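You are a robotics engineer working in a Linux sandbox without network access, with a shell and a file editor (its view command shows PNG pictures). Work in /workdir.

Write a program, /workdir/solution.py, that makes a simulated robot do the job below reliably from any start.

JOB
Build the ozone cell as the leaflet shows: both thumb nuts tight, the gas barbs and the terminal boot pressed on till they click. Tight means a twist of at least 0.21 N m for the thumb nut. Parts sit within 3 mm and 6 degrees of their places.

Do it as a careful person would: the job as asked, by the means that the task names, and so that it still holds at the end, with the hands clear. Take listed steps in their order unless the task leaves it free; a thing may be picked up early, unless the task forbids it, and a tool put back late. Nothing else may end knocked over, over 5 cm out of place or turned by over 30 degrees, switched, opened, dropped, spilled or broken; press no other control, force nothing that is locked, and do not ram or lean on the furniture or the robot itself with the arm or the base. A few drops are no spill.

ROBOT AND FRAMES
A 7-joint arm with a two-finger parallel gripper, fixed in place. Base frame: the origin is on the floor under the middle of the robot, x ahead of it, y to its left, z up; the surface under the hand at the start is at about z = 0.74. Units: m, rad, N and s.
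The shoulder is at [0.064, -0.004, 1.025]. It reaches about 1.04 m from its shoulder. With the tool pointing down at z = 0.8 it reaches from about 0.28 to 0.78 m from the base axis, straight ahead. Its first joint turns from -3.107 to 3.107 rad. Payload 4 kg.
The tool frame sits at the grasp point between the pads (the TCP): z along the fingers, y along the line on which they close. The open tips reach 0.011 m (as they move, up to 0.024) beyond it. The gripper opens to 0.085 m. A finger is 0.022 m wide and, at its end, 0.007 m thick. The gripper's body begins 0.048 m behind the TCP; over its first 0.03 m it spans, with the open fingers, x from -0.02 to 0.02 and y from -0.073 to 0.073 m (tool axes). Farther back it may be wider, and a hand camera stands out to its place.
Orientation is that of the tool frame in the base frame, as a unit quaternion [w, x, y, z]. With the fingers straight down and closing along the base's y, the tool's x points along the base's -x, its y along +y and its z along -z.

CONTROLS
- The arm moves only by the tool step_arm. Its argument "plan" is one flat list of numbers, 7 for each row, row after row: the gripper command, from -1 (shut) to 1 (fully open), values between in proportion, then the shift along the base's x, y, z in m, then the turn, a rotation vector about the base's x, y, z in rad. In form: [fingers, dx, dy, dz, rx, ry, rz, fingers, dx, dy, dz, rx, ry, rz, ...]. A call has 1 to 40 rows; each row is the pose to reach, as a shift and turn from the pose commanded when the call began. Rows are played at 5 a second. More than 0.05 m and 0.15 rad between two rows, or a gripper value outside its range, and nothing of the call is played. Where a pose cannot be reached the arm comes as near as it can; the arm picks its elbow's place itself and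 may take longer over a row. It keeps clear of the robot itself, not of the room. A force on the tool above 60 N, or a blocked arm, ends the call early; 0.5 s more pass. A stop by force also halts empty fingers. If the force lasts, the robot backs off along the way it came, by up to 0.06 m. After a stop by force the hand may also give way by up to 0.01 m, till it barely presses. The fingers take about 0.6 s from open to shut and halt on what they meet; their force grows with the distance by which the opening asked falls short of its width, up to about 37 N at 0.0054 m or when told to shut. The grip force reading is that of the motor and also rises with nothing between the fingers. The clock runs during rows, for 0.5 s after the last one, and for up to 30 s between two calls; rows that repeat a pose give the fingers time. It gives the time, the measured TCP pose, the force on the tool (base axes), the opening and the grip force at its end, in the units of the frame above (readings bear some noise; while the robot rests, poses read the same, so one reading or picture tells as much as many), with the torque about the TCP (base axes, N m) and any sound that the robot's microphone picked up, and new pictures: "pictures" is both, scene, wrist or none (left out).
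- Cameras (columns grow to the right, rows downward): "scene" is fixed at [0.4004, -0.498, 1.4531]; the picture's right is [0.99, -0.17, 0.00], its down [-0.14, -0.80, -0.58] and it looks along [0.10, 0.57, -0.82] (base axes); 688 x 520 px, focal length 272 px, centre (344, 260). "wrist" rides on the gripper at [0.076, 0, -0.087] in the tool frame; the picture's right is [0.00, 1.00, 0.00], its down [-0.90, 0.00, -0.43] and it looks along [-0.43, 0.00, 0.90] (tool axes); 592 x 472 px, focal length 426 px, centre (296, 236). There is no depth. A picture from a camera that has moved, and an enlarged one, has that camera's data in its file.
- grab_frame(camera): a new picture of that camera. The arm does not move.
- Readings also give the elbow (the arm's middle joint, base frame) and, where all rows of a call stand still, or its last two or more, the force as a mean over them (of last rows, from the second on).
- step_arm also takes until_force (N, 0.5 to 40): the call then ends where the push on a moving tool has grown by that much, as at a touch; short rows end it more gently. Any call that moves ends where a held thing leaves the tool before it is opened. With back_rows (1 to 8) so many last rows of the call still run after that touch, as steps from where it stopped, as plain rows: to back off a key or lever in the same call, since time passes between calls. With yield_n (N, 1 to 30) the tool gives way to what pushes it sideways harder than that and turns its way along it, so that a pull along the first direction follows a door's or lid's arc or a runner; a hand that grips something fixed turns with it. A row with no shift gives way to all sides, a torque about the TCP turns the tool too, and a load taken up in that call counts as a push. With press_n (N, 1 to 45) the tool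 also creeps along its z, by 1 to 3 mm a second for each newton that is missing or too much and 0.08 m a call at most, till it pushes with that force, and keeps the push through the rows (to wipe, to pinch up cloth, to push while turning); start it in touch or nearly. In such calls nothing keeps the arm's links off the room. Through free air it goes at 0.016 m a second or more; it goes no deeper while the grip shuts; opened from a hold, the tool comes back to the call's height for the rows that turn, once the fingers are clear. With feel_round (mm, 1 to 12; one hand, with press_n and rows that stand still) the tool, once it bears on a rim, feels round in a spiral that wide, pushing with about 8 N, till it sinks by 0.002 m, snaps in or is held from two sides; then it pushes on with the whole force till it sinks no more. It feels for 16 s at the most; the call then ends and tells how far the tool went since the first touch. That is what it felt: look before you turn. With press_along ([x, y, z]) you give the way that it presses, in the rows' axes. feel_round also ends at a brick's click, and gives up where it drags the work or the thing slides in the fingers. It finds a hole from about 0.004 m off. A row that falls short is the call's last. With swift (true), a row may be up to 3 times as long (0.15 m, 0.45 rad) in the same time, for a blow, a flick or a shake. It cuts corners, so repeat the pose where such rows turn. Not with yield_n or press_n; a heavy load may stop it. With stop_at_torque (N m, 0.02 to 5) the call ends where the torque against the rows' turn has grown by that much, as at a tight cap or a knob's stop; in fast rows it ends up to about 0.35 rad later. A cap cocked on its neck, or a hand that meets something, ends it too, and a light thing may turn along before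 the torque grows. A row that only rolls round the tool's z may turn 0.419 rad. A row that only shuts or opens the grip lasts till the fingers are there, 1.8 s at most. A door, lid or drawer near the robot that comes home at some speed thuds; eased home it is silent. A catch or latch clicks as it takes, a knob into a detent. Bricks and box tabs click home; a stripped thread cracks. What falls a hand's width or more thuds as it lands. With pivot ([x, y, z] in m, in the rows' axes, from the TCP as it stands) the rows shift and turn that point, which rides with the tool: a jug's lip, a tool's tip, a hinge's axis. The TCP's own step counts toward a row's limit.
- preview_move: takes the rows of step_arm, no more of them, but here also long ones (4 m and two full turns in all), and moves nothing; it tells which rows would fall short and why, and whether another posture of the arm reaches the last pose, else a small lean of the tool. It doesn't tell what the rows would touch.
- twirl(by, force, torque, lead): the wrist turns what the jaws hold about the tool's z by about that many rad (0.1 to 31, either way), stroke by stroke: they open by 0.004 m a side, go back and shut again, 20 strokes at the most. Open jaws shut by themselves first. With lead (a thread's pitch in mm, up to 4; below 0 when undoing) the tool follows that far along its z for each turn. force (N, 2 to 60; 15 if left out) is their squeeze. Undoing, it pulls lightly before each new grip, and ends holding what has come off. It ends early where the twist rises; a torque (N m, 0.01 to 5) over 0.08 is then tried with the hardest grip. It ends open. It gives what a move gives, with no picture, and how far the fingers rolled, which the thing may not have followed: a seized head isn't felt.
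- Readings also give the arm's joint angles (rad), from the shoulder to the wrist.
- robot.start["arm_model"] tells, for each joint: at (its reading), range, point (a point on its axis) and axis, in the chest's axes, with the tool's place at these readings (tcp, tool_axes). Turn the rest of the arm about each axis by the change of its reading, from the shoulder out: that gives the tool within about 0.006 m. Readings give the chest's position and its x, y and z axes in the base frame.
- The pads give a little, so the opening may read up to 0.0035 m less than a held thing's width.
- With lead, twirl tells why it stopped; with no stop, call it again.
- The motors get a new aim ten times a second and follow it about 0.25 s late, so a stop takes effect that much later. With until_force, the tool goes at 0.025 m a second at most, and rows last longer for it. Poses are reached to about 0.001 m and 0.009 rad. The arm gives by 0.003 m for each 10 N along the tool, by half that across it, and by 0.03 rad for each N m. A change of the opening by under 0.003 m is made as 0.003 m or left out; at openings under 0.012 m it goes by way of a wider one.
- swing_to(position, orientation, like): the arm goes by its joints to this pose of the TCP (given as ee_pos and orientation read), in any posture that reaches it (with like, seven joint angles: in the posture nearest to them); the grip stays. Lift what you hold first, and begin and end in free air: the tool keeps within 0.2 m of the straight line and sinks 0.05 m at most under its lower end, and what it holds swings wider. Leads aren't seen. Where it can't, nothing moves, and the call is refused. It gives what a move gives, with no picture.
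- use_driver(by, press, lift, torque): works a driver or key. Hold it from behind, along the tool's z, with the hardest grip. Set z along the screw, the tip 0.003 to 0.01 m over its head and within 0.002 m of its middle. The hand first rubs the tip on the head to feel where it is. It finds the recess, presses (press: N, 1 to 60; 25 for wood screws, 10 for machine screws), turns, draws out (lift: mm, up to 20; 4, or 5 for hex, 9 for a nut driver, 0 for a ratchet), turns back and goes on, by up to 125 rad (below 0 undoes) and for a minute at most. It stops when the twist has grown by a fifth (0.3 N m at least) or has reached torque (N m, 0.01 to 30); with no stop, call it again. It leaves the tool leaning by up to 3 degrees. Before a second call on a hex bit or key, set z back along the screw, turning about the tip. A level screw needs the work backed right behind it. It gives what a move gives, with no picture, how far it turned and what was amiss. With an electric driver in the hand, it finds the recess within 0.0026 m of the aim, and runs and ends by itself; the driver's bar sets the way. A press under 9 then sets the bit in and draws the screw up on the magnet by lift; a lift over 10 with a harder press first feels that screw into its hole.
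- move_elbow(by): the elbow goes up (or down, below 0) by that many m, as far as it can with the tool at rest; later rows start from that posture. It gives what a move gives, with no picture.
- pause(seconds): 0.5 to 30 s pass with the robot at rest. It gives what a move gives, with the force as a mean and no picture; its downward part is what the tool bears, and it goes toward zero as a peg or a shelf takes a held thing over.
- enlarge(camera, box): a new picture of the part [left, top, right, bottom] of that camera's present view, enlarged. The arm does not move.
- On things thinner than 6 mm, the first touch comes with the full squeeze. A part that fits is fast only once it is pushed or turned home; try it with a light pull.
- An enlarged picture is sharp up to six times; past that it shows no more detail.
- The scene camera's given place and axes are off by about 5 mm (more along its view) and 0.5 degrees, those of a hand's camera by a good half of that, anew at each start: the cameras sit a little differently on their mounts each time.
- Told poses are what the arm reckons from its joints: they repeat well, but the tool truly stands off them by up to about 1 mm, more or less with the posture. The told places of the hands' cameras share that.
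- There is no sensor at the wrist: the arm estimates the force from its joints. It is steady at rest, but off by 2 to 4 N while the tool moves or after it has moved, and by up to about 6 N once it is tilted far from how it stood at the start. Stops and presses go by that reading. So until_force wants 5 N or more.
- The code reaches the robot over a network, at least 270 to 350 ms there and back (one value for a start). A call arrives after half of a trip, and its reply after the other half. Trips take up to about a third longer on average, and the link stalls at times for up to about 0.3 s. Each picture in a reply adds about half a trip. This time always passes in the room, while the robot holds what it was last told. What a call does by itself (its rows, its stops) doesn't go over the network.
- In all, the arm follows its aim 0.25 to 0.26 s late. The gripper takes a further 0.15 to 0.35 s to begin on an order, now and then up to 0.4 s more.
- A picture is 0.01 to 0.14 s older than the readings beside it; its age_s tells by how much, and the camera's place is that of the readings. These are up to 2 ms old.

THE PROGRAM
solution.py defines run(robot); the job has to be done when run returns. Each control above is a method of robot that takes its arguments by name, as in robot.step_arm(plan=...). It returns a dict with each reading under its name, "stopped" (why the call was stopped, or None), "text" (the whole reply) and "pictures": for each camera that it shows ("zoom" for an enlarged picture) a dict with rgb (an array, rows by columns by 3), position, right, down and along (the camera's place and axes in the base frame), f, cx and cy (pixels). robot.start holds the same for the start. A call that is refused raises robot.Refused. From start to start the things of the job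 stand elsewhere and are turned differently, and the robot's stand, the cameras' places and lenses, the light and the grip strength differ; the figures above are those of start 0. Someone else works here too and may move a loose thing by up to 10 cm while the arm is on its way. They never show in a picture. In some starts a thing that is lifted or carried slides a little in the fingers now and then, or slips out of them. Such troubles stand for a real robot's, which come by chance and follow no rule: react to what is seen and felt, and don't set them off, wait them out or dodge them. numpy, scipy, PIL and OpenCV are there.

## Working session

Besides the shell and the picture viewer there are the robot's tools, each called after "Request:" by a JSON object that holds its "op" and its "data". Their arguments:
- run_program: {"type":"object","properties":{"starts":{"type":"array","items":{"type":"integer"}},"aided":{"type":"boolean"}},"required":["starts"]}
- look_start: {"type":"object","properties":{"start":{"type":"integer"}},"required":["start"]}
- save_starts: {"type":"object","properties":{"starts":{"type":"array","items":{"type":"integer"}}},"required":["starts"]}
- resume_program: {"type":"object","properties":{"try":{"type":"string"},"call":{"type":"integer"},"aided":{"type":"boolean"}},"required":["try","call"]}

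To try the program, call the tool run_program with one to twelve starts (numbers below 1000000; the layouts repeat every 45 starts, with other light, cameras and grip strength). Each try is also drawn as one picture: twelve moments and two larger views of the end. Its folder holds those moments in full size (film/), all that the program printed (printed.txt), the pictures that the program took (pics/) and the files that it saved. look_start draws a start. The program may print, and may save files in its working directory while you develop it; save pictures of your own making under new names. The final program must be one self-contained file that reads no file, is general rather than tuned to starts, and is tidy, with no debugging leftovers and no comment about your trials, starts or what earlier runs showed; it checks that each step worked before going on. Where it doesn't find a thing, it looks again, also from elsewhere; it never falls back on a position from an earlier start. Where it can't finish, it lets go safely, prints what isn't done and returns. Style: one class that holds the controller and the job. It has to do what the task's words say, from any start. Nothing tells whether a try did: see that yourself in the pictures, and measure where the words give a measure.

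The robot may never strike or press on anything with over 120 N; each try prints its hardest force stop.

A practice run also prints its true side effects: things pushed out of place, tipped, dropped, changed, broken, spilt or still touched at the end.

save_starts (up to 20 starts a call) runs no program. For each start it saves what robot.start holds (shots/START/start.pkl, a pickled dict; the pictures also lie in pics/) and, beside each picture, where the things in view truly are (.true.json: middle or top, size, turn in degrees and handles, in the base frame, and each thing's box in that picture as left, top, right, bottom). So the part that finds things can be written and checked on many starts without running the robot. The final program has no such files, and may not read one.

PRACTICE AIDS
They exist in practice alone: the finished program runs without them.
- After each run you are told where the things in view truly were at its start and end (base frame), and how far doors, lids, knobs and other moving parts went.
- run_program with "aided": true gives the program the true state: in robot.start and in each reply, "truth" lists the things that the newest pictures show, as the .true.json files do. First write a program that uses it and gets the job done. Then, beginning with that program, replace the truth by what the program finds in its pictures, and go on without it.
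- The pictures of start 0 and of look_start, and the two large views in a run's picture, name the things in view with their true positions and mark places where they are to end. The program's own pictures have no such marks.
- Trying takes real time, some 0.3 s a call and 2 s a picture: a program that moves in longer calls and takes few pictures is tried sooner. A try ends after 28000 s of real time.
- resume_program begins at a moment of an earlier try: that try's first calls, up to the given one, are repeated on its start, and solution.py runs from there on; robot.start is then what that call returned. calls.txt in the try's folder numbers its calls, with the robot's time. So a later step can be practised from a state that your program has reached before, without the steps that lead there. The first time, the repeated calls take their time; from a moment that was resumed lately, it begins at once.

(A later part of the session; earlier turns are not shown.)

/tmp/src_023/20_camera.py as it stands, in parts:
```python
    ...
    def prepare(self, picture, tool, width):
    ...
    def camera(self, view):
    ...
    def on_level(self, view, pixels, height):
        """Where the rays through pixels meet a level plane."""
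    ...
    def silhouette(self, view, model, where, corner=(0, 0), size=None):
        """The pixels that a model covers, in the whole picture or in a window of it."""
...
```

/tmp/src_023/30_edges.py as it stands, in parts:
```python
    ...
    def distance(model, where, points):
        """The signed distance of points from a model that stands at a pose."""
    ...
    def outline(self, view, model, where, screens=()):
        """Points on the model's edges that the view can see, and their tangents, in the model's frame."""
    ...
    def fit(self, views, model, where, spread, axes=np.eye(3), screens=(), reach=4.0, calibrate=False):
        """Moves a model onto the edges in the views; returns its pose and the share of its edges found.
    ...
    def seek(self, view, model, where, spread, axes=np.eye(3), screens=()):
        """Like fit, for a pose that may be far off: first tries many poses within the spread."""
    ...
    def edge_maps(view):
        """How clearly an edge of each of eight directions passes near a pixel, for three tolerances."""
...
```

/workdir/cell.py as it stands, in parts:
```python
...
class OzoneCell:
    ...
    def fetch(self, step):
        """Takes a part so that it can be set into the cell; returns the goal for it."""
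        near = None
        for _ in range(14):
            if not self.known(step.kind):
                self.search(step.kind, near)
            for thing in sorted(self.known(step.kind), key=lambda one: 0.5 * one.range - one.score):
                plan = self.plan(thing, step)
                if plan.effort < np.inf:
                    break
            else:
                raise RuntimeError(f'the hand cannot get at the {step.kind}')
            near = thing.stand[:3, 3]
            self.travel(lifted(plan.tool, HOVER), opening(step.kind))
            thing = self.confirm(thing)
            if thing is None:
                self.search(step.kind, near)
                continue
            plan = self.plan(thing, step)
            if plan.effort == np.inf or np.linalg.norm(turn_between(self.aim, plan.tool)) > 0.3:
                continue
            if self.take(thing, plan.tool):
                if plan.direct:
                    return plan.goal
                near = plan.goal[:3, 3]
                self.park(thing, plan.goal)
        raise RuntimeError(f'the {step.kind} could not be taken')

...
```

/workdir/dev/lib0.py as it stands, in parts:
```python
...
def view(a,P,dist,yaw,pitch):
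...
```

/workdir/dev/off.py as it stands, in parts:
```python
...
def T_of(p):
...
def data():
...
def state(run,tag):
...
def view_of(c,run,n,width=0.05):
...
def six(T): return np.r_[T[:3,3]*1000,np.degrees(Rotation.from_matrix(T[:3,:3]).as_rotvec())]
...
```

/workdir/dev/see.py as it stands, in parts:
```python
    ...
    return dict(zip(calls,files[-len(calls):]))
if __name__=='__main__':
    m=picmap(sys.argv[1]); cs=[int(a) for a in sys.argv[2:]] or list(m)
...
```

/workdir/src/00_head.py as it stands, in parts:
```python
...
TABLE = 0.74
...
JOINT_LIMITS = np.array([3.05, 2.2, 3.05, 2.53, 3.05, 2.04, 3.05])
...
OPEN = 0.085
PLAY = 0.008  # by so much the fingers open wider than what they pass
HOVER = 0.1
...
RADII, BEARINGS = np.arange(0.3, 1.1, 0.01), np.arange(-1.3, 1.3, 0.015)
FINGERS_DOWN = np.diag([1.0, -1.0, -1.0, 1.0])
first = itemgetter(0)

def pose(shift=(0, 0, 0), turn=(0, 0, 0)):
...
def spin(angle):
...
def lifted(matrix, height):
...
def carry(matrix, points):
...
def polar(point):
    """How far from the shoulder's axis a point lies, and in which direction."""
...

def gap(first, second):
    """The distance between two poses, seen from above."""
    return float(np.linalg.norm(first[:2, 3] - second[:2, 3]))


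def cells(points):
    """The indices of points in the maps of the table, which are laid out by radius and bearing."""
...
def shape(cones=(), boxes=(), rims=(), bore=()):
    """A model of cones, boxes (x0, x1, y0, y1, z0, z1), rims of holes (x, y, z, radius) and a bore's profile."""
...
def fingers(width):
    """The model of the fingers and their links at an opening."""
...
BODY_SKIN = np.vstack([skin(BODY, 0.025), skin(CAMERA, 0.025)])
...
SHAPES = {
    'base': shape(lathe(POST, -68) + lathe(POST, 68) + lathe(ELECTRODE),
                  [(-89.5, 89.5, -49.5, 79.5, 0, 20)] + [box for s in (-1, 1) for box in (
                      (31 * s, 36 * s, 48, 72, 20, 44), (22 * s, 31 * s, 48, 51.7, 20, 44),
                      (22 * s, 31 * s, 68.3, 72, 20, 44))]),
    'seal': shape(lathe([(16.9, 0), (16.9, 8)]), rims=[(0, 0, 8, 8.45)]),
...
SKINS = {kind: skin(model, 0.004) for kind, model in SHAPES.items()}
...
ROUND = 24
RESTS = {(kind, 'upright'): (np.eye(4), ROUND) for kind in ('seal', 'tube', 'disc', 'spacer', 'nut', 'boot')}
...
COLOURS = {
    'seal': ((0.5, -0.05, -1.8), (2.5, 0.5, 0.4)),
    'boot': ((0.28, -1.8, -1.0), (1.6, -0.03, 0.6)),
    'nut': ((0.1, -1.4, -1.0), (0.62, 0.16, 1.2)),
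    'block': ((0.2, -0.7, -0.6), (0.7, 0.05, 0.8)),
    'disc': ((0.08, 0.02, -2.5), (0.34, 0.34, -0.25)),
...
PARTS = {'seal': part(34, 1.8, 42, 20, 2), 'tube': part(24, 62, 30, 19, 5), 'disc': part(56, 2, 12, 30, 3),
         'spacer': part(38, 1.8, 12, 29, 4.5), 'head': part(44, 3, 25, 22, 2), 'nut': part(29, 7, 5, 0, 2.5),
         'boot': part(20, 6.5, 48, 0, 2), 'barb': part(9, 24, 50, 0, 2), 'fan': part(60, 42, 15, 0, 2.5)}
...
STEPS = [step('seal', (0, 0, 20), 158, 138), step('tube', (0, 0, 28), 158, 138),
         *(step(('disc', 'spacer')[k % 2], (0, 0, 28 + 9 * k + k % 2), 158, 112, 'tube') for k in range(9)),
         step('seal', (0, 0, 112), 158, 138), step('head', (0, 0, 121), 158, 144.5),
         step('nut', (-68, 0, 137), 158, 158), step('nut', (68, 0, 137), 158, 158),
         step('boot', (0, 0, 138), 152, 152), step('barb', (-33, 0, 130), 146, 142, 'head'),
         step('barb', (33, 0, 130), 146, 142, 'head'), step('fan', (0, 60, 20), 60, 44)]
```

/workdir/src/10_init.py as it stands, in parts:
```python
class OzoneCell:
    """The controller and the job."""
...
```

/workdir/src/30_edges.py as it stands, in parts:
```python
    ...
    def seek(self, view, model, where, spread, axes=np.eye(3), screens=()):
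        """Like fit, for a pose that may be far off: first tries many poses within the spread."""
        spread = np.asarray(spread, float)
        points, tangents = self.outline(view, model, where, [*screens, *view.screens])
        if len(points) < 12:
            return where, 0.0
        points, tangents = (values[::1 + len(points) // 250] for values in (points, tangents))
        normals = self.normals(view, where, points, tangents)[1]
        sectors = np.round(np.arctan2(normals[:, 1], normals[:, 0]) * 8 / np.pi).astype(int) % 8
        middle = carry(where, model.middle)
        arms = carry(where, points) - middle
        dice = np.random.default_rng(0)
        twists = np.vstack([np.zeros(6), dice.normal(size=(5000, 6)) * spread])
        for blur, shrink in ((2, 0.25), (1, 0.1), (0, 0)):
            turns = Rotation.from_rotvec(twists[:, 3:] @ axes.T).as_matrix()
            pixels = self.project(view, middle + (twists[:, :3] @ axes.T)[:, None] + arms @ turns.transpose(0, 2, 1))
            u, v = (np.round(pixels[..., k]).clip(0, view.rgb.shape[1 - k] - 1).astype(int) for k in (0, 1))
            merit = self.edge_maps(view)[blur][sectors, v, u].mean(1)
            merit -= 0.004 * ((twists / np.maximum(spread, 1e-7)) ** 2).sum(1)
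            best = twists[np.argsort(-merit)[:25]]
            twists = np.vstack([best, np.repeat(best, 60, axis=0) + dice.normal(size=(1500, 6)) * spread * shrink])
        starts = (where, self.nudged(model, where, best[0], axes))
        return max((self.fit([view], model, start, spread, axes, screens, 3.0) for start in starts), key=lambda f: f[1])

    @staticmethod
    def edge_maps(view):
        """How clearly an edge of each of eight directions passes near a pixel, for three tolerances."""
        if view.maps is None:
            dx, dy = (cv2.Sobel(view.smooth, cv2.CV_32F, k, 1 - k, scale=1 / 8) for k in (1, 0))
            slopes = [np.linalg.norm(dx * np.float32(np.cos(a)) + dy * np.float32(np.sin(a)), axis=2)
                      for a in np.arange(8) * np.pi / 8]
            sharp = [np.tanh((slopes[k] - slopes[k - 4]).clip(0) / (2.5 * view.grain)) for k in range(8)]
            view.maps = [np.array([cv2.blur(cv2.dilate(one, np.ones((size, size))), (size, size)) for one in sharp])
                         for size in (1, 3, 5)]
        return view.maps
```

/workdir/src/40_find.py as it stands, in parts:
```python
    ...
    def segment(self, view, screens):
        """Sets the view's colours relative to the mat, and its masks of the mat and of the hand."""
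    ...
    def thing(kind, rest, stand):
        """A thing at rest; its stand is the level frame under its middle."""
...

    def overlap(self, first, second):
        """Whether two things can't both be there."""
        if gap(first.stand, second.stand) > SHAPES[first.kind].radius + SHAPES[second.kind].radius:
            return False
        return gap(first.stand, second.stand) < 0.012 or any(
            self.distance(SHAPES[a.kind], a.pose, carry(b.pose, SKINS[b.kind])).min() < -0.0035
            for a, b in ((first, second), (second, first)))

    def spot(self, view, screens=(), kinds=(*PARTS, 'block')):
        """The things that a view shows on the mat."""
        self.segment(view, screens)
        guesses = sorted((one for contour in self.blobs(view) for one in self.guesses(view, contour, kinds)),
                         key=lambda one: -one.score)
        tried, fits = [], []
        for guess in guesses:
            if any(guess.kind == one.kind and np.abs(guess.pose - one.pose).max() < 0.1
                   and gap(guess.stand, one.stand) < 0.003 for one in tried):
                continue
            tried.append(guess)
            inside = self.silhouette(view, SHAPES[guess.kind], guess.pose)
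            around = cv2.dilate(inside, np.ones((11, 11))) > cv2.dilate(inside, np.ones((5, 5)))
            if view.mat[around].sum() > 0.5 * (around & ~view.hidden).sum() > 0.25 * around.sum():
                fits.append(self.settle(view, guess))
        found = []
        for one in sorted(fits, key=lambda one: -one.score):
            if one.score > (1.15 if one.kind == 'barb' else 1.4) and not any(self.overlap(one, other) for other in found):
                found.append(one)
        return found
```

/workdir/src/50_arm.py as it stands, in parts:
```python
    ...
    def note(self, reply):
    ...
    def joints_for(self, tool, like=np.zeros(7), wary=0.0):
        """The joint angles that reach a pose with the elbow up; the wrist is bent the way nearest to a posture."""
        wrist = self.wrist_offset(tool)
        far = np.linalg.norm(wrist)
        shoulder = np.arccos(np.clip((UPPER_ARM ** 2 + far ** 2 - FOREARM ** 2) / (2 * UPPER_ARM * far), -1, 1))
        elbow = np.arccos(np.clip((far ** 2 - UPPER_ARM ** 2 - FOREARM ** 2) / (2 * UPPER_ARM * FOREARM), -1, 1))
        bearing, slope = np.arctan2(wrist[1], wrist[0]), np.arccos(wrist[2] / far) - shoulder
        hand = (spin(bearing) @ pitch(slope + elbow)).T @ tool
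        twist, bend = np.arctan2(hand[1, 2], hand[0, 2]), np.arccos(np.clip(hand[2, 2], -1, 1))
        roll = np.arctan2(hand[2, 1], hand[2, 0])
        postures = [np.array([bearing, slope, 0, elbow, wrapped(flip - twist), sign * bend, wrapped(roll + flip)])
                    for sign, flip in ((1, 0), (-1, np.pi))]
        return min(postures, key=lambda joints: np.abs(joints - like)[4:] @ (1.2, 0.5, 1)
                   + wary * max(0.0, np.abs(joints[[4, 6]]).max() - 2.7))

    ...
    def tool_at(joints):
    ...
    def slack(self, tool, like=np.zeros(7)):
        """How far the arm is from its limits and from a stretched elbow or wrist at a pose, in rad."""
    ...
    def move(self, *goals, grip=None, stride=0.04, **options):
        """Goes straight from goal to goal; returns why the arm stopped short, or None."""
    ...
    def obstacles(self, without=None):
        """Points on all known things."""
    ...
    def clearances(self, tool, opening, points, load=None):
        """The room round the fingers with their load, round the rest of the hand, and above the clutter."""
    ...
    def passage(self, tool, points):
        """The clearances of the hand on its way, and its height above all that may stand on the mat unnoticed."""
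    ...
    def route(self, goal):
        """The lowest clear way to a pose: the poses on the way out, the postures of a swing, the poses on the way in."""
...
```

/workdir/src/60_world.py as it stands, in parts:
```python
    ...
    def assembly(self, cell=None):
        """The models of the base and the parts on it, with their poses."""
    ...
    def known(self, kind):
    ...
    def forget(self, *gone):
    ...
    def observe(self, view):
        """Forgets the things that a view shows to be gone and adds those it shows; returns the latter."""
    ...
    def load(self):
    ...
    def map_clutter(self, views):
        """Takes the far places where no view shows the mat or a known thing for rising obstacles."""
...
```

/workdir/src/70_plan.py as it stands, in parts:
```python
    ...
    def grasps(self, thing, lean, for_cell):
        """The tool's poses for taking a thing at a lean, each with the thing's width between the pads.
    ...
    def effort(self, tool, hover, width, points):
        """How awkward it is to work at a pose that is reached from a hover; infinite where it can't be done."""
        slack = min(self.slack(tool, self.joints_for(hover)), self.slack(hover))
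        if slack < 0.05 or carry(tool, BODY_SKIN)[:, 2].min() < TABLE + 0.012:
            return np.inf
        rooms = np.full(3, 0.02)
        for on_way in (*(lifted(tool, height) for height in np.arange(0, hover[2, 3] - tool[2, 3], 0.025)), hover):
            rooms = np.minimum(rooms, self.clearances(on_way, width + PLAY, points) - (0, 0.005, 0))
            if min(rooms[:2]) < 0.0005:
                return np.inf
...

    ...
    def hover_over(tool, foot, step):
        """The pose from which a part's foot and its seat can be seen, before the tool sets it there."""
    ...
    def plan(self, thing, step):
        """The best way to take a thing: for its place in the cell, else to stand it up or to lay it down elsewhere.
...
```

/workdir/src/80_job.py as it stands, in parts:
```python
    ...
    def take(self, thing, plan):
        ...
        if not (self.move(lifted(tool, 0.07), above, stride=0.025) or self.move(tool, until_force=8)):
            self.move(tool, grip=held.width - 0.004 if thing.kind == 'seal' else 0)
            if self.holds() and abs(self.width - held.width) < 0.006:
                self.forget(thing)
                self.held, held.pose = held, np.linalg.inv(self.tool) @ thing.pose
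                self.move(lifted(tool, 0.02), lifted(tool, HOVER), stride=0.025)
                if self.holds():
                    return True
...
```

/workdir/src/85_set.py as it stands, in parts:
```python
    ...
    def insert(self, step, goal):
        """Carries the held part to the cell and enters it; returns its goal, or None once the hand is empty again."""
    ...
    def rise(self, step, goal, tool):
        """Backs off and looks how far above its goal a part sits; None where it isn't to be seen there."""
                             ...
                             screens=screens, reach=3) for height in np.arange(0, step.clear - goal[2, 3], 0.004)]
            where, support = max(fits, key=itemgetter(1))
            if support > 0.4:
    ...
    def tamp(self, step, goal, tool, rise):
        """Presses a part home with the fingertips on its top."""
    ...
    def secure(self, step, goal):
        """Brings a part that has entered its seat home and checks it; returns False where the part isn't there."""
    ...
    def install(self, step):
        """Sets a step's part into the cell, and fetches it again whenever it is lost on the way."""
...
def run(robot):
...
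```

View /tmp/a.png

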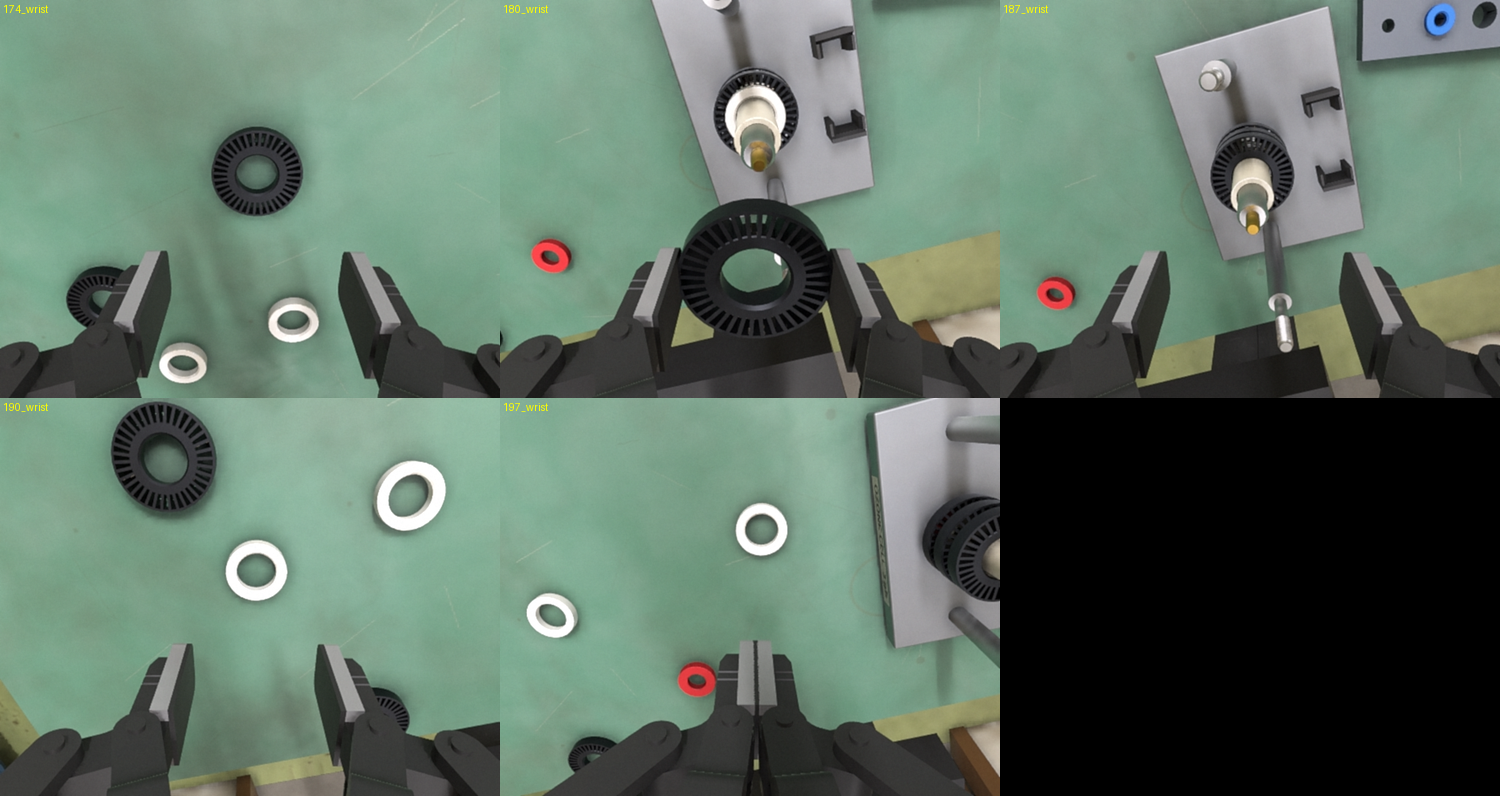

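```bash
cd /workdir && head -30 runs/016_start2/log.txt | cut -c1-150; ls runs/016_start2 runs/016_start2/pics runs/017_start2 runs/017_start2/pics | tr '\n' ' '; python3 dev/see.py 016_start2 | tail -1
```

```text
   #1 grab_frame
observe  -> (seal/u[372. 103.]s1.75) 0.1s
plan (spacer/u[467. 197.]s1.74 spacer) -> plan(0.27 direct=True lean=0) 0.1s
   #2 step_arm 1r  t 294.8 [ 424.4 -114.9  942.5] F [ 2.  0. -1.] w 0.046 0.1  {'heard': 'thud'} 
   #3 swing_to   t 297.9 [467.2 197.  864.8] F [ 0. -1.  0.] w 0.046 0.0   
   #4 grab_frame
observe  -> (spacer/u[468. 196.]s1.76 seal/u[371. 103.]s1.74) 0.1s
confirm (spacer/u[467. 197.]s1.74) -> spacer/u[468. 196.]s1.76 0.2s
plan (spacer/u[468. 196.]s1.76 spacer) -> plan(0.26 direct=True lean=0) 0.1s
   #5 step_arm 5r  t 300.5 [467.9 196.5 773.9] F [ 1. -2.  0.] w 0.046 0.0   
   #6 step_arm 1r {'until_force': 8} t 301.8 [467.9 196.7 764.7] F [-0. -1.  3.] w 0.046 0.1   
   #7 step_arm 1r  t 303.8 [467.8 196.6 764.7] F [-0. -1.  3.] w 0.0368 31.9   
   #8 step_arm 5r  t 305.8 [467.6 196.5 865.3] F [ 1.  0. -2.] w 0.0368 31.5   
take (spacer/u[468. 196.]s1.76 T[467.9 196.4 764.5]) -> True 0.0s
   #9 swing_to   t 308.9 [ 423.9 -114.7  942.2] F [3. 2. 1.] w 0.0368 31.8   
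== saved hover7 at call 9
   #10 grab_frame
      fit ['spacer'] d [ 0.09  0.11  0.37 -0.24 -0.71  0.  ] 0.31
      fit ['spacer'] d [-0.78  0.54 -0.57  0.45  1.59 -0.  ] 0.69
      fit ['base'] d [ 0.03 -0.02  0.02 -0.   -0.   -0.02] 0.69
      fit ['tube'] d [ 0.55 -0.06  0.    0.03  0.07  0.  ] 0.83
align (spacer) -> T[ 453.2 -124.5  814.3] 0.3s
   #11 step_arm 6r  t 311.8 [ 452.5 -125.4  879.3] F [ 1. -1.  0.] w 0.0368 31.7   
   #12 step_arm 1r {'until_force': 5} t 313.1 [ 453.  -125.5  868.5] F [ 0. -1.  1.] w 0.0368 31.9   
foot 105.2
release height 0.020000000000000018
   #13 step_arm 1r {'until_force': 10} t 314.3 [ 453.  -125.5  857.3] F [ 0. -1.  2.] w 0.0368 32.0   
foot 94.0
   #14 step_arm 1r  t 315.8 [ 453.1 -125.5  857.7] F [ 1. -1.  2.] w 0.046 0.1   
   #15 step_arm 3r  t 317.3 [ 453.  -125.6  943.7] F [ 2. -1. -2.] w 0.046 0.0   
runs/016_start2: calls.txt film film.png log.txt pics printed.txt solution.py state_done7.pkl state_done8.pkl state_hover7.pkl state_hover8.pkl  runs/016_start2/pics: 198_wrist.json 198_wrist.png 202_wrist.json 202_wrist.png 208_wrist.json 208_wrist.png 215_wrist.json 215_wrist.png 218_wrist.json 218_wrist.png 227_wrist.json 227_wrist.png 233_wrist.json 233_wrist.png 240_wrist.json 240_wrist.png 243_wrist.json 243_wrist.png 245_wrist.json 245_wrist.png 247_wrist.json 247_wrist.png 250_wrist.json 250_wrist.png 252_wrist.json 252_wrist.png 254_wrist.json 254_wrist.png 256_wrist.json 256_wrist.png 258_wrist.json 258_wrist.png 260_wrist.json 260_wrist.png 262_wrist.json 262_wrist.png 265_wrist.json 265_wrist.png 267_wrist.json 267_wrist.png 269_wrist.json 269_wrist.png 271_wrist.json 271_wrist.png 273_wrist.json 273_wrist.png 275_wrist.json 275_wrist.png 277_wrist.json 277_wrist.png 279_wrist.json 279_wrist.png 282_wrist.json 282_wrist.png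 284_wrist.json 284_wrist.png 286_wrist.json 286_wrist.png 288_wrist.json 288_wrist.png 290_wrist.json 290_wrist.png  runs/017_start2: calls.txt film film.png log.txt pics printed.txt solution.py state_done10.pkl state_done11.pkl state_done12.pkl state_done9.pkl state_hover10.pkl state_hover11.pkl state_hover12.pkl state_hover13.pkl state_hover9.pkl state_nut.pkl  runs/017_start2/pics: 241_wrist.json 241_wrist.png 245_wrist.json 245_wrist.png 249_wrist.json 249_wrist.png 257_wrist.json 257_wrist.png 263_wrist.json 263_wrist.png 268_wrist.json 268_wrist.png 274_wrist.json 274_wrist.png 281_wrist.json 281_wrist.png 284_wrist.json 284_wrist.png 290_wrist.json 290_wrist.png 298_wrist.json 298_wrist.png 301_wrist.json 301_wrist.png 308_wrist.json 308_wrist.png 315_wrist.json 315_wrist.png 319_wrist.json 319_wrist.png 326_wrist.json 326_wrist.png [1, 4, 10, 16, 19, 27, 33, 39, 42, 44, 46, 48, 50, 52, 54, 56, 58, 60, 62, 64, 66, 68, 70, 72, 74, 76, 78, 80, 82, 84, 86]
```

View /tmp/a.png

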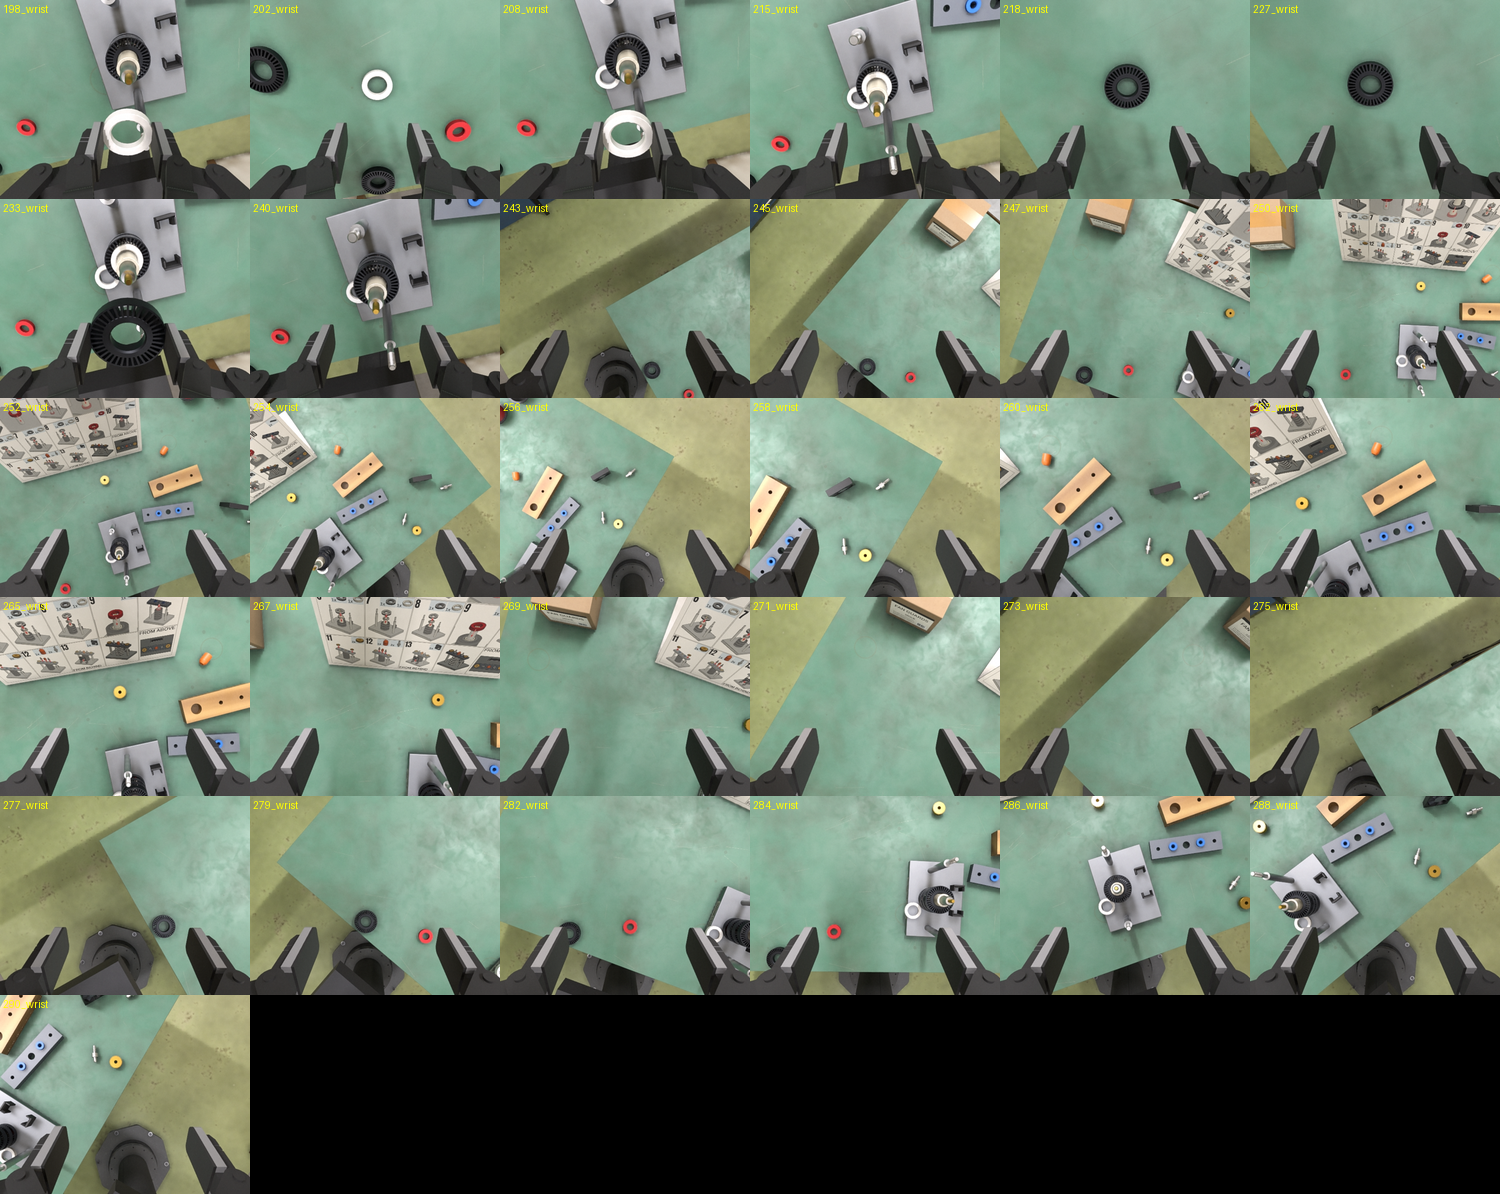

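```bash
cd /workdir && cat >> src/40_find.py <<'E'

    def level_under(self, point, without=None):
        """The height of the mat, or of a low thing on it, at a place."""
        points = self.obstacles(without)
        under = (np.linalg.norm(points[:, :2] - point[:2], axis=1) < 0.004) & (points[:, 2] < TABLE + 0.026)
        return points[under, 2].max(initial=TABLE)

    def make_out(self, view, thing):
        """A thing that may lie on or lean against others, as its edges and colour show it near a guess; else None."""
        model, (resting, fold) = SHAPES[thing.kind], RESTS[thing.kind, thing.rest]
        screens, yaw = self.assembly() + self.load(), 0 if fold == ROUND else 0.12
        level = pose((*thing.stand[:2, 3], self.level_under(thing.stand[:3, 3], thing)),
                     (0, 0, np.arctan2(*thing.stand[1::-1, 0]))) @ resting
        flat = self.seek(view, model, level, (0.003, 0.003, 0.0003, 0, 0, yaw), screens=screens)
        leaning = self.seek(view, model, thing.pose, (0.003, 0.003, 0.005, 0.2, 0.2, yaw), screens=screens)
        where, support = leaning if leaning[1] > flat[1] + 0.12 else flat
        shown, whole = (len(self.outline(view, model, where, some)[0]) for some in (screens + view.screens, ()))
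        coloured = cv2.inRange(view.tint, *COLOURS[thing.kind])[self.silhouette(view, model, where) > 0]
        points = carry(where, SKINS[thing.kind])
        sunk = min(points[:, 2].min() - TABLE, *(self.distance(*one, points).min() for one in self.assembly()))
        if support < 0.62 or shown < 0.55 * whole or np.mean(coloured > 0) < 0.3 or sunk < -0.004:
            return None
        found = self.thing(thing.kind, thing.rest, where @ np.linalg.inv(resting))
        found.score, found.range = support + 0.6, np.linalg.norm(self.camera(view)[:3, 3] - where[:3, 3])
        return found

    def scan(self, view, kind):
        """Searches a view from above for the edges of an unknown part that doesn't lie free on the mat."""
        pixels = np.argwhere(cv2.blur(cv2.inRange(view.tint, *COLOURS[kind]), (25, 25))[::3, ::3] > 25)[:, ::-1] * 3
        ground = self.on_level(view, pixels, TABLE + 0.02)
        worth = (self.clutter[cells(ground)] == 0) & (ground[:, 0] > 0.28)
        for old in self.things:
            worth &= np.linalg.norm(ground[:, :2] - old.stand[:2, 3], axis=1) > SHAPES[old.kind].radius * (old.kind != 'block')
        pixels, peaks = pixels[worth], []
        for (name, rest), (resting, fold) in RESTS.items():
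            top = TABLE + 0.01 + carry(resting, SHAPES[name].corners)[:, 2].max()
            for yaw in np.arange(0, 2 * np.pi / fold, 0.27) if name == kind and len(pixels) else ():
                where = pose((*self.on_level(view, view.centre, top)[:2], TABLE + 0.01), (0, 0, yaw)) @ resting
                edges, normals = self.normals(view, where, *self.outline(view, SHAPES[kind], where))
                few = slice(None, None, 1 + len(edges) // 70)
                merit = self.edge_merit(view, pixels[:, None] + edges[few] - view.centre, normals[few], 2)
                for _ in range(6):
                    best = pixels[merit.argmax()]
                    peaks.append((merit.max(), pose((*self.on_level(view, best, top)[:2], TABLE + 0.01), (0, 0, yaw)), rest))
                    merit[np.abs(pixels - best).max(1) < 12] = 0
        found = [self.make_out(view, self.thing(kind, rest, stand)) for _, stand, rest in sorted(peaks, key=first)[-8:]]
        found = [one for one in found if one and not any(self.overlap(one, old) for old in self.things)]
        return sorted(found, key=lambda one: -one.score)[:1]
E
python3 - <<'E'
p='/workdir/src/30_edges.py'; s=open(p).read()
s=s.replace('''        sectors = np.round(np.arctan2(normals[:, 1], normals[:, 0]) * 8 / np.pi).astype(int) % 8
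        middle''','''        middle''')
s=s.replace('''            u, v = (np.round(pixels[..., k]).clip(0, view.rgb.shape[1 - k] - 1).astype(int) for k in (0, 1))
            merit = self.edge_maps(view)[blur][sectors, v, u].mean(1)
            merit -= 0.004 * ((twists / np.maximum(spread, 1e-7)) ** 2).sum(1)
''','''            merit = self.edge_merit(view, pixels, normals, blur)
            merit -= 0.004 * ((twists / np.maximum(spread, 1e-7)) ** 2).sum(1)
''')
s=s.replace('''    def edge_maps(view):
        """How clearly an edge of each of eight directions passes near a pixel, for three tolerances."""
''','''    def edge_merit(view, pixels, normals, blur):
        """For each row of pixels: how clearly edges with the given normals pass by, within 0, 1 or 2 pixels."""
''').replace('''        return view.maps
''','''        sectors = np.round(np.arctan2(normals[:, 1], normals[:, 0]) * 8 / np.pi).astype(int) % 8
        u, v = (np.round(pixels[..., k]).clip(0, view.rgb.shape[1 - k] - 1).astype(int) for k in (0, 1))
        return view.maps[blur][sectors, v, u].mean(1)
''').replace("key=lambda f: f[1])","key=second)")
open(p,'w').write(s)
p='/workdir/src/00_head.py'; s=open(p).read()
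s=s.replace("first = itemgetter(0)","first, second = itemgetter(0), itemgetter(1)").replace('def gap(first, second):','def gap(one, other):').replace("first[:2, 3] - second[:2, 3]","one[:2, 3] - other[:2, 3]")
open(p,'w').write(s)
p='/workdir/src/40_find.py'; s=open(p).read()
a=s.index("    def overlap("); b=s.index("    def spot(")
s=s[:a]+s[a:b].replace("first","one").replace("second","other")+s[b:]
open(p,'w').write(s)
p='/workdir/src/85_set.py'; s=open(p).read()
s=s.replace("key=itemgetter(1)","key=second"); open(p,'w').write(s)
p='/workdir/src/80_job.py'; s=open(p).read()
s=s.replace('''            self.move(tool, grip=held.width - 0.004 if thing.kind == 'seal' else 0)
''','''            if self.move(tool, grip=held.width - 0.004 if thing.kind == 'seal' else 0):
                self.move(tool, tool)
''').replace("self.move(lifted(tool, 0.02), lifted(tool, HOVER), stride=0.025)","self.move(lifted(tool, 0.02), lifted(tool, HOVER), stride=0.025)"); open(p,'w').write(s)
p='/workdir/src/70_plan.py'; s=open(p).read()
s=s.replace('''        if slack < 0.05 or carry(tool, BODY_SKIN)[:, 2].min() < TABLE + 0.012:
''','''        body, tips = (carry(tool, some)[:, 2].min() - TABLE for some in (BODY_SKIN, fingers(width).corners))
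        if slack < 0.05 or body < 0.012 or tips < 0.001:
'''); open(p,'w').write(s)
E
./build.sh && cat > dev/t_scan.py <<'E'
import sys,time; sys.path.insert(0,'/workdir/dev')
from off import *
c=state('016_start2','done8'); c.held=None; c.clutter=c.clutter if hasattr(c,'clutter') else np.zeros((len(RADII),len(BEARINGS)))
print([(b.kind) for b in c.built],[(t.kind,t.stand[:2,3].round(2)) for t in c.things])
for n in (215,240,247,250,252,265,284,286,288):
    v=view_of(c,'016_start2',n,0.085 if n>240 else 0.05); c.segment(v,c.assembly())
    for kind in ('spacer','disc','seal','nut','barb','boot','tube','fan') if n in (250,286) else ('spacer',):
        t=time.time(); f=c.scan(v,kind); print(n,kind,[(six(np.linalg.inv(c.cell)@x.pose).round(0),round(x.score,2)) for x in f],round(time.time()-t,1))
E
python3 dev/t_scan.py
```

```text
['base', 'seal', 'tube', 'disc', 'spacer', 'disc', 'spacer', 'disc', 'spacer', 'disc'] [('disc', array([0.3 , 0.24])), ('barb', array([ 0.81, -0.6 ])), ('fan', array([ 0.45, -0.52])), ('block', array([ 0.6 , -0.37])), ('barb', array([ 0.38, -0.39])), ('barb', array([ 0.37, -0.57])), ('barb', array([ 0.74, -0.29])), ('boot', array([ 0.7 , -0.37])), ('head', array([ 0.5 , -0.31])), ('nut', array([ 0.32, -0.4 ])), ('nut', array([ 0.67, -0.15])), ('seal', array([0.37, 0.1 ]))]
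215 spacer [] 0.8
240 spacer [] 0.7
247 spacer [(array([  30.,  -40.,   20.,    0.,   -0., -177.]), 1.33)] 1.7
250 spacer [(array([  29.,  -40.,   20.,    0.,   -0., -177.]), 1.3)] 1.1
250 disc [] 1.1
250 seal [] 1.2
250 nut [] 0.9
250 barb [] 1.8
250 boot [] 1.7
250 tube [] 1.8
250 fan [] 1.8
252 spacer [(array([  27.,  -40.,   20.,    0.,   -0., -177.]), 1.31)] 1.0
265 spacer [] 0.8
284 spacer [(array([  28.,  -39.,   20.,    0.,   -0., -177.]), 1.28)] 0.8
286 spacer [(array([  28.,  -39.,   20.,    0.,   -0., -177.]), 1.32)] 0.7
286 disc [] 0.8
286 seal [] 0.0
286 nut [] 0.5
286 barb [] 0.7
286 boot [] 1.7
286 tube [] 1.4
286 fan [] 1.0
288 spacer [] 0.8
```

```bash
cd /workdir
cat > dev/t_sur.py <<'E'
import sys,time; sys.path.insert(0,'/workdir/dev')
from off import *
L={}
for n,D in data():
    c=C.OzoneCell.__new__(C.OzoneCell); c.mount=np.eye(4); c.things=[]; c.built=[]; c.held=None; c.cell=None; c.drift=np.eye(4); c.clutter=np.zeros((len(RADII),len(BEARINGS)))
    sv=[c.prepare(p,T_of(p),0.085) for p in D['survey']]; bv=[c.prepare(p,T_of(p),0.085) for p in D['base']]
    c.cell=max((o for v in sv for o in c.spot(v,kinds=('base',))),key=lambda o:o.score).pose
    for reach in (14,8,4,2.5): c.cell,s=c.fit(bv,SHAPES['base'],c.cell,(0.004,0.004,0.0003,0.001,0.001,0.03),reach=reach,calibrate=True)
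    c.built=[SimpleNamespace(kind='base',place=np.eye(4))]
    for v in sv+bv: c.observe(v)
    c.map_clutter(sv)
    c.on_hand=np.linalg.inv(bv[0].tool)@bv[0].told
    want=dict(seal=2,tube=1,disc=5,spacer=4,head=1,nut=2,boot=1,barb=2,fan=1,block=1)
    print(n,round(s,2),{k:len(c.known(k)) for k in want if len(c.known(k))!=want[k]},'barbs',[(t.stand[:2,3].round(2),round(t.score,2)) for t in c.known('barb')],'min',min((round(t.score,2),t.kind) for t in c.things if t.kind!='barb'))
    L[n]={k:getattr(c,k) for k in ('cell','things','built','clutter','bare','on_hand')}
pickle.dump(L,open('/workdir/dev/layouts.pkl','wb'))
E
python3 dev/t_sur.py
```

```text
1 0.76 {} barbs [(array([ 0.63, -0.42]), np.float64(1.4)), (array([ 0.33, -0.37]), np.float64(1.16))] min (np.float64(1.59), 'disc')
2 0.77 {'barb': 4} barbs [(array([ 0.81, -0.6 ]), np.float64(1.28)), (array([ 0.38, -0.39]), np.float64(1.39)), (array([ 0.37, -0.57]), np.float64(1.2)), (array([ 0.74, -0.29]), np.float64(1.19))] min (np.float64(1.57), 'disc')
4 0.77 {} barbs [(array([ 0.44, -0.31]), np.float64(1.4)), (array([ 0.51, -0.18]), np.float64(1.3))] min (np.float64(1.4), 'tube')
5 0.78 {} barbs [(array([ 0.73, -0.26]), np.float64(1.36)), (array([ 0.43, -0.15]), np.float64(1.26))] min (np.float64(1.57), 'boot')
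8 0.76 {} barbs [(array([ 0.71, -0.33]), np.float64(1.23)), (array([ 0.73, -0.26]), np.float64(1.24))] min (np.float64(1.56), 'disc')
12 0.77 {} barbs [(array([ 0.59, -0.1 ]), np.float64(1.31)), (array([ 0.5 , -0.08]), np.float64(1.27))] min (np.float64(1.56), 'disc')
15 0.73 {} barbs [(array([ 0.55, -0.25]), np.float64(1.42)), (array([ 0.49, -0.21]), np.float64(1.21))] min (np.float64(1.44), 'spacer')
17 0.79 {} barbs [(array([ 0.68, -0.18]), np.float64(1.47)), (array([ 0.5 , -0.07]), np.float64(1.31))] min (np.float64(1.65), 'disc')
```

```bash
cd /workdir && cat > dev/dry.py <<'E'
"dry.py seeds... : kinematic dry run. seed<100: stored layout; else a re-scattered one"
import sys,time,copy; sys.path.insert(0,'/workdir/dev')
from off import *
class Refused(Exception): pass
class Fake:
    Refused=Refused
    def __init__(s): s.q=np.array([0.8,0.28,0,1.45,0,1.4,2.27]); s.T=OzoneCell.tool_at(s.q); s.notes=[]; s.n=0
    def reply(s,**k): return dict(orientation=np.roll(Rotation.from_matrix(s.T[:3,:3]).as_quat(),1),ee_pos=s.T[:3,3].copy(),gripper_width=s.c.held.width if s.c.held else s.c.grip or s.c.want,grip_force=9,ft_force=[0,0,99],**{'joint angles':s.q.copy()},**{'stopped':None,**k})
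    def check(s,T,what):
        c=s.c
        if not c.travelling: return
        p=c.passage(T,s.pts)
        if min(p[:2])<0.004 or p[2]<-0.002: s.notes.append(f'{what}{np.round(p*1000)}')
    def step_arm(s,plan,**k):
        T0=s.T; s.pts=s.c.obstacles(); s.n+=1
        for r in np.reshape(plan,(-1,7)):
            s.T=pose(T0[:3,3]+r[1:4],r[4:])@pose(-T0[:3,3])@T0; q=s.c.joints_for(s.T,s.q)
            if np.abs(OzoneCell.tool_at(q)-s.T).max()>0.002 or np.any(np.abs(q)>JOINT_LIMITS+.03) or np.abs(q-s.q).max()>1.2: s.notes.append(f'row{np.round(s.q,1)}->{np.round(q,1)}')
            s.q=q; s.check(s.T,'move')
        return s.reply()
    def swing_to(s,position,orientation,like):
        s.pts=s.c.obstacles(); s.n+=1
        for q in np.linspace(s.q,like,30): s.check(OzoneCell.tool_at(q),'swing')
        s.q=np.array(like); s.T=pose(position,Rotation.from_quat(np.roll(orientation,-1)).as_rotvec()); return s.reply()
    def twirl(s,**k): return s.reply(stopped='torque')
class Dry(OzoneCell):
    def __init__(c,L):
        c.__dict__.update(copy.deepcopy(L)); c.robot=Fake(); c.robot.c=c; c.drift=c.mount=np.eye(4); c.held=None; c.grip=OPEN; c.clicks=0; c.want=0; c.travelling=False
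        c.note(c.robot.reply()); c.aim=c.tool; c.log=[]
    def look(c): return SimpleNamespace(screens=[])
    def confirm(c,t): return t
    def see_held(c,v): return True
    def see_cell(c,v,s): return True
    def search(c,kind,near=None): raise RuntimeError('cannot get '+kind+str([t.stand[:2,3] for t in c.known(kind)]))
    def fit(c,views,model,where,*a,**k): return where,1-where[2,3]/10
    def holds(c): return True
    def travel(c,*a,**k):
        c.travelling=True; OzoneCell.travel(c,*a,**k); c.travelling=False
    def take(c,thing,plan):
        c.want=plan.held.width; c.log.append(f"{plan.rest[0].upper() if plan.rest else ''}{np.degrees(np.arccos(-plan.tool[2,2].clip(-1,1))):.0f}"+(f'e{plan.effort:.0f}' if plan.effort>7 else '')); return OzoneCell.take(c,thing,plan)
def scatter(L,seed):
    rng=np.random.default_rng(seed); c=Dry(L[list(L)[seed%len(L)]]); old=[t for t in c.things if t.score>1.2]; c.things=[]
    c.cell=pose(c.cell[:3,3])@spin(rng.uniform(0,7))
    for t in sorted(old,key=lambda t:-SHAPES[t.kind].radius):
        rest='lying' if seed>=1000 and t.kind in('tube','fan') else 'upright' if seed>=1000 and t.kind=='boot' else t.rest
        for _ in range(2000):
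            p=t.stand[:3,3]+np.r_[rng.normal(size=2)*0.09,0]; n=c.thing(t.kind,rest,pose(p,(0,0,rng.uniform(0,7)))); P=carry(n.pose,SHAPES[t.kind].corners)
            if 0.3<polar(p)[0]<0.86 and p[0]>0.3 and c.clutter[cells(np.vstack([P,P+(.03,0,0)]))].max()==0 and c.distance(SHAPES[t.kind],n.pose,c.obstacles()).min()>(0.006 if t.kind=='barb' else 0.02): break
        n.score=1.8; c.things.append(n)
    return {k:getattr(c,k) for k in L[list(L)[0]]}
if __name__=='__main__':
  L=pickle.load(open('/workdir/dev/layouts.pkl','rb'))
  for seed in map(int,sys.argv[1:]):
    c=Dry(L[seed] if seed<100 else scatter(L,seed)); t=time.time(); out=[]
    for k,s in enumerate(STEPS):
        c.log=[]; c.robot.notes=[]
        try: c.install(s)
        except RuntimeError as e:
            c.log.append(f'FAIL({e})'); c.held=None; c.forget(*c.known(s.kind)[:1]); c.built.append(SimpleNamespace(kind=s.kind,place=s.place,meant=s.place))
        out.append(s.kind[:2]+'/'.join(c.log[:4]+c.log[4:][-1:])+(f' !{len(c.robot.notes)}{c.robot.notes[0]}' if c.robot.notes else ''))
    print(seed,f'{time.time()-t:.0f}s',c.robot.n,' '.join(out),flush=True)
E
export OMP_NUM_THREADS=1; (timeout 500 python3 dev/dry.py 1 2 4 5 > /tmp/r1 2>&1 & timeout 500 python3 dev/dry.py 8 12 15 17 > /tmp/r2 2>&1; wait; cat /tmp/r1 /tmp/r2)
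```

```text
1 25s 356 se49 tu10 di0 sp10 di0 sp0 di0 sp0 di0 sp0 di10 se10 he0 nu0 nu0 bo10 baL0/10 ba10 fa10
2 24s 349 se49 tu10 di0 sp0 di0 sp0 di0 sp0 di0 sp0 di0 se0 he0 nu0 nu0 bo10 ba10 ba10 fa10
4 23s 383 seU0/49 tu40 di0 sp0 di0 sp0 di0 sp0 di0 sp0 di0 se0 he0 nuU10/0 nu0 boL10/10 ba10 ba10 fa10
5 25s 340 se49 tu10 di0 sp0 di0 sp0 di20 sp10 di0 sp0 di57 se0 he0 nu0 nu0 bo10 ba10 ba0 fa10
8 29s 380 se49 tu10 di0 sp0 di0 sp49 di10 sp0 di0 sp0 di0 se0 he10 nu0 nuU10/0 bo10 baL10/20 ba10 fa20
12 130s 643 seU0/U0/U0/U0/FAIL(the seal could not be taken) tu0 di0 sp0 di0 sp0 di0 sp0 di0 sp0 di0 se0 he0 nu0 nu0 boL10/L0/L0/L0/FAIL(the boot could not be taken) ba10 ba10 fa10
15 28s 354 se49 tu10 di0 sp0 di0 sp0 di0 sp0 di20 sp0 di0 se0 he20 nuU10/0 nu0 bo10 ba10 ba10 fa10
17 24s 370 se49 tu10 di0 sp0 di0 sp0 di0 sp0 di10 sp10 di0 se0 he0 nu0 nuU10/0 bo10 baL0/L0/10 ba10 fa10
```

```bash
cd /workdir && export OMP_NUM_THREADS=1 && python3 - <<'E'
import sys; sys.path.insert(0,'/workdir/dev')
from dry import *
L=pickle.load(open('dev/layouts.pkl','rb'))
for n in L: print(n,six(L[n]['cell']).round(0),np.round(polar(L[n]['cell'][:3,3]),2))
c=Dry(L[12]); st=STEPS[0]; t=c.known('seal')[0]; pts=c.obstacles(t)
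for lean in (0.7,0.85,1.0,1.1):
    tool,w=next(c.grasps(t,lean,True)); held=np.linalg.inv(tool)@t.pose; print('lean',lean)
    for turn in np.linspace(0,2*np.pi,24,endpoint=False):
        goal=c.cell@st.place@spin(turn); T=goal@np.linalg.inv(held); h=c.hover_over(T,goal[2,3],st)
        cl=np.min([c.clearances(lifted(T,z),w+PLAY,pts) for z in np.arange(0,h[2,3]-T[2,3],.025)],0)
        if cl[0]>0 and cl[1]>0: print('  heading',np.degrees(np.arctan2(T[1,0],T[0,0])).round(),cl*1000,c.clearances(h,w+PLAY,pts)*1000,round(c.slack(T,c.joints_for(h)),2),round(c.slack(h),2),c.joints_for(h),c.joints_for(T))
E
```

```text
1 [529. -89. 740.  -0.   0. 174.] [ 0.48 -0.19]
2 [ 453. -124.  740.    0.    0.  177.] [ 0.41 -0.31]
4 [ 620. -102.  740.   -0.   -0.  -90.] [ 0.57 -0.18]
5 [623.  56. 740.  -0.  -0.  19.] [0.57 0.1 ]
8 [614. -58. 740.   0.   0.  78.] [ 0.56 -0.1 ]
12 [567.  83. 740.   0.  -0. -90.] [0.51 0.16]
15 [656. -70. 740.   0.   0. -72.] [ 0.6  -0.12]
17 [ 622.   18.  740.   -0.   -0. -118.] [0.56 0.03]
lean 0.7
  heading 180.0 [10.6   4.94 20.  ] [20. 20. 20.] 0.02 -0.43 [ 0.11  1.36  0.    0.   -0.11  2.47  2.97] [ 0.12  1.39  0.    0.42 -0.08  2.02  3.02]
lean 0.85
  heading 165.0 [ 0.84  9.76 20.  ] [20. 20. 20.] -0.29 -0.49 [ 0.02  1.41  0.    0.   -0.36  2.53  2.65] [ 0.03  1.62  0.    0.   -0.3   2.33  2.74]
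  heading 180.0 [ 8.07 17.83 20.  ] [20. 20. 20.] -0.33 -0.53 [ 0.11  1.42  0.    0.   -0.15  2.57  2.95] [ 0.11  1.62  0.    0.   -0.12  2.37  2.98]
  heading -165.0 [ 0.84  9.66 20.  ] [20. 20. 20.] -0.33 -0.53 [ 0.2   1.42  0.    0.    0.09  2.57 -3.02] [ 0.19  1.62  0.    0.    0.07  2.37 -3.05]
lean 1.0
  heading 180.0 [  0.7    8.51 -10.63] [20. 20. 20.] -0.43 -0.62 [ 0.1   1.47  0.    0.   -0.19  2.66  2.92] [ 0.11  1.66  0.    0.   -0.14  2.47  2.97]
lean 1.1
```

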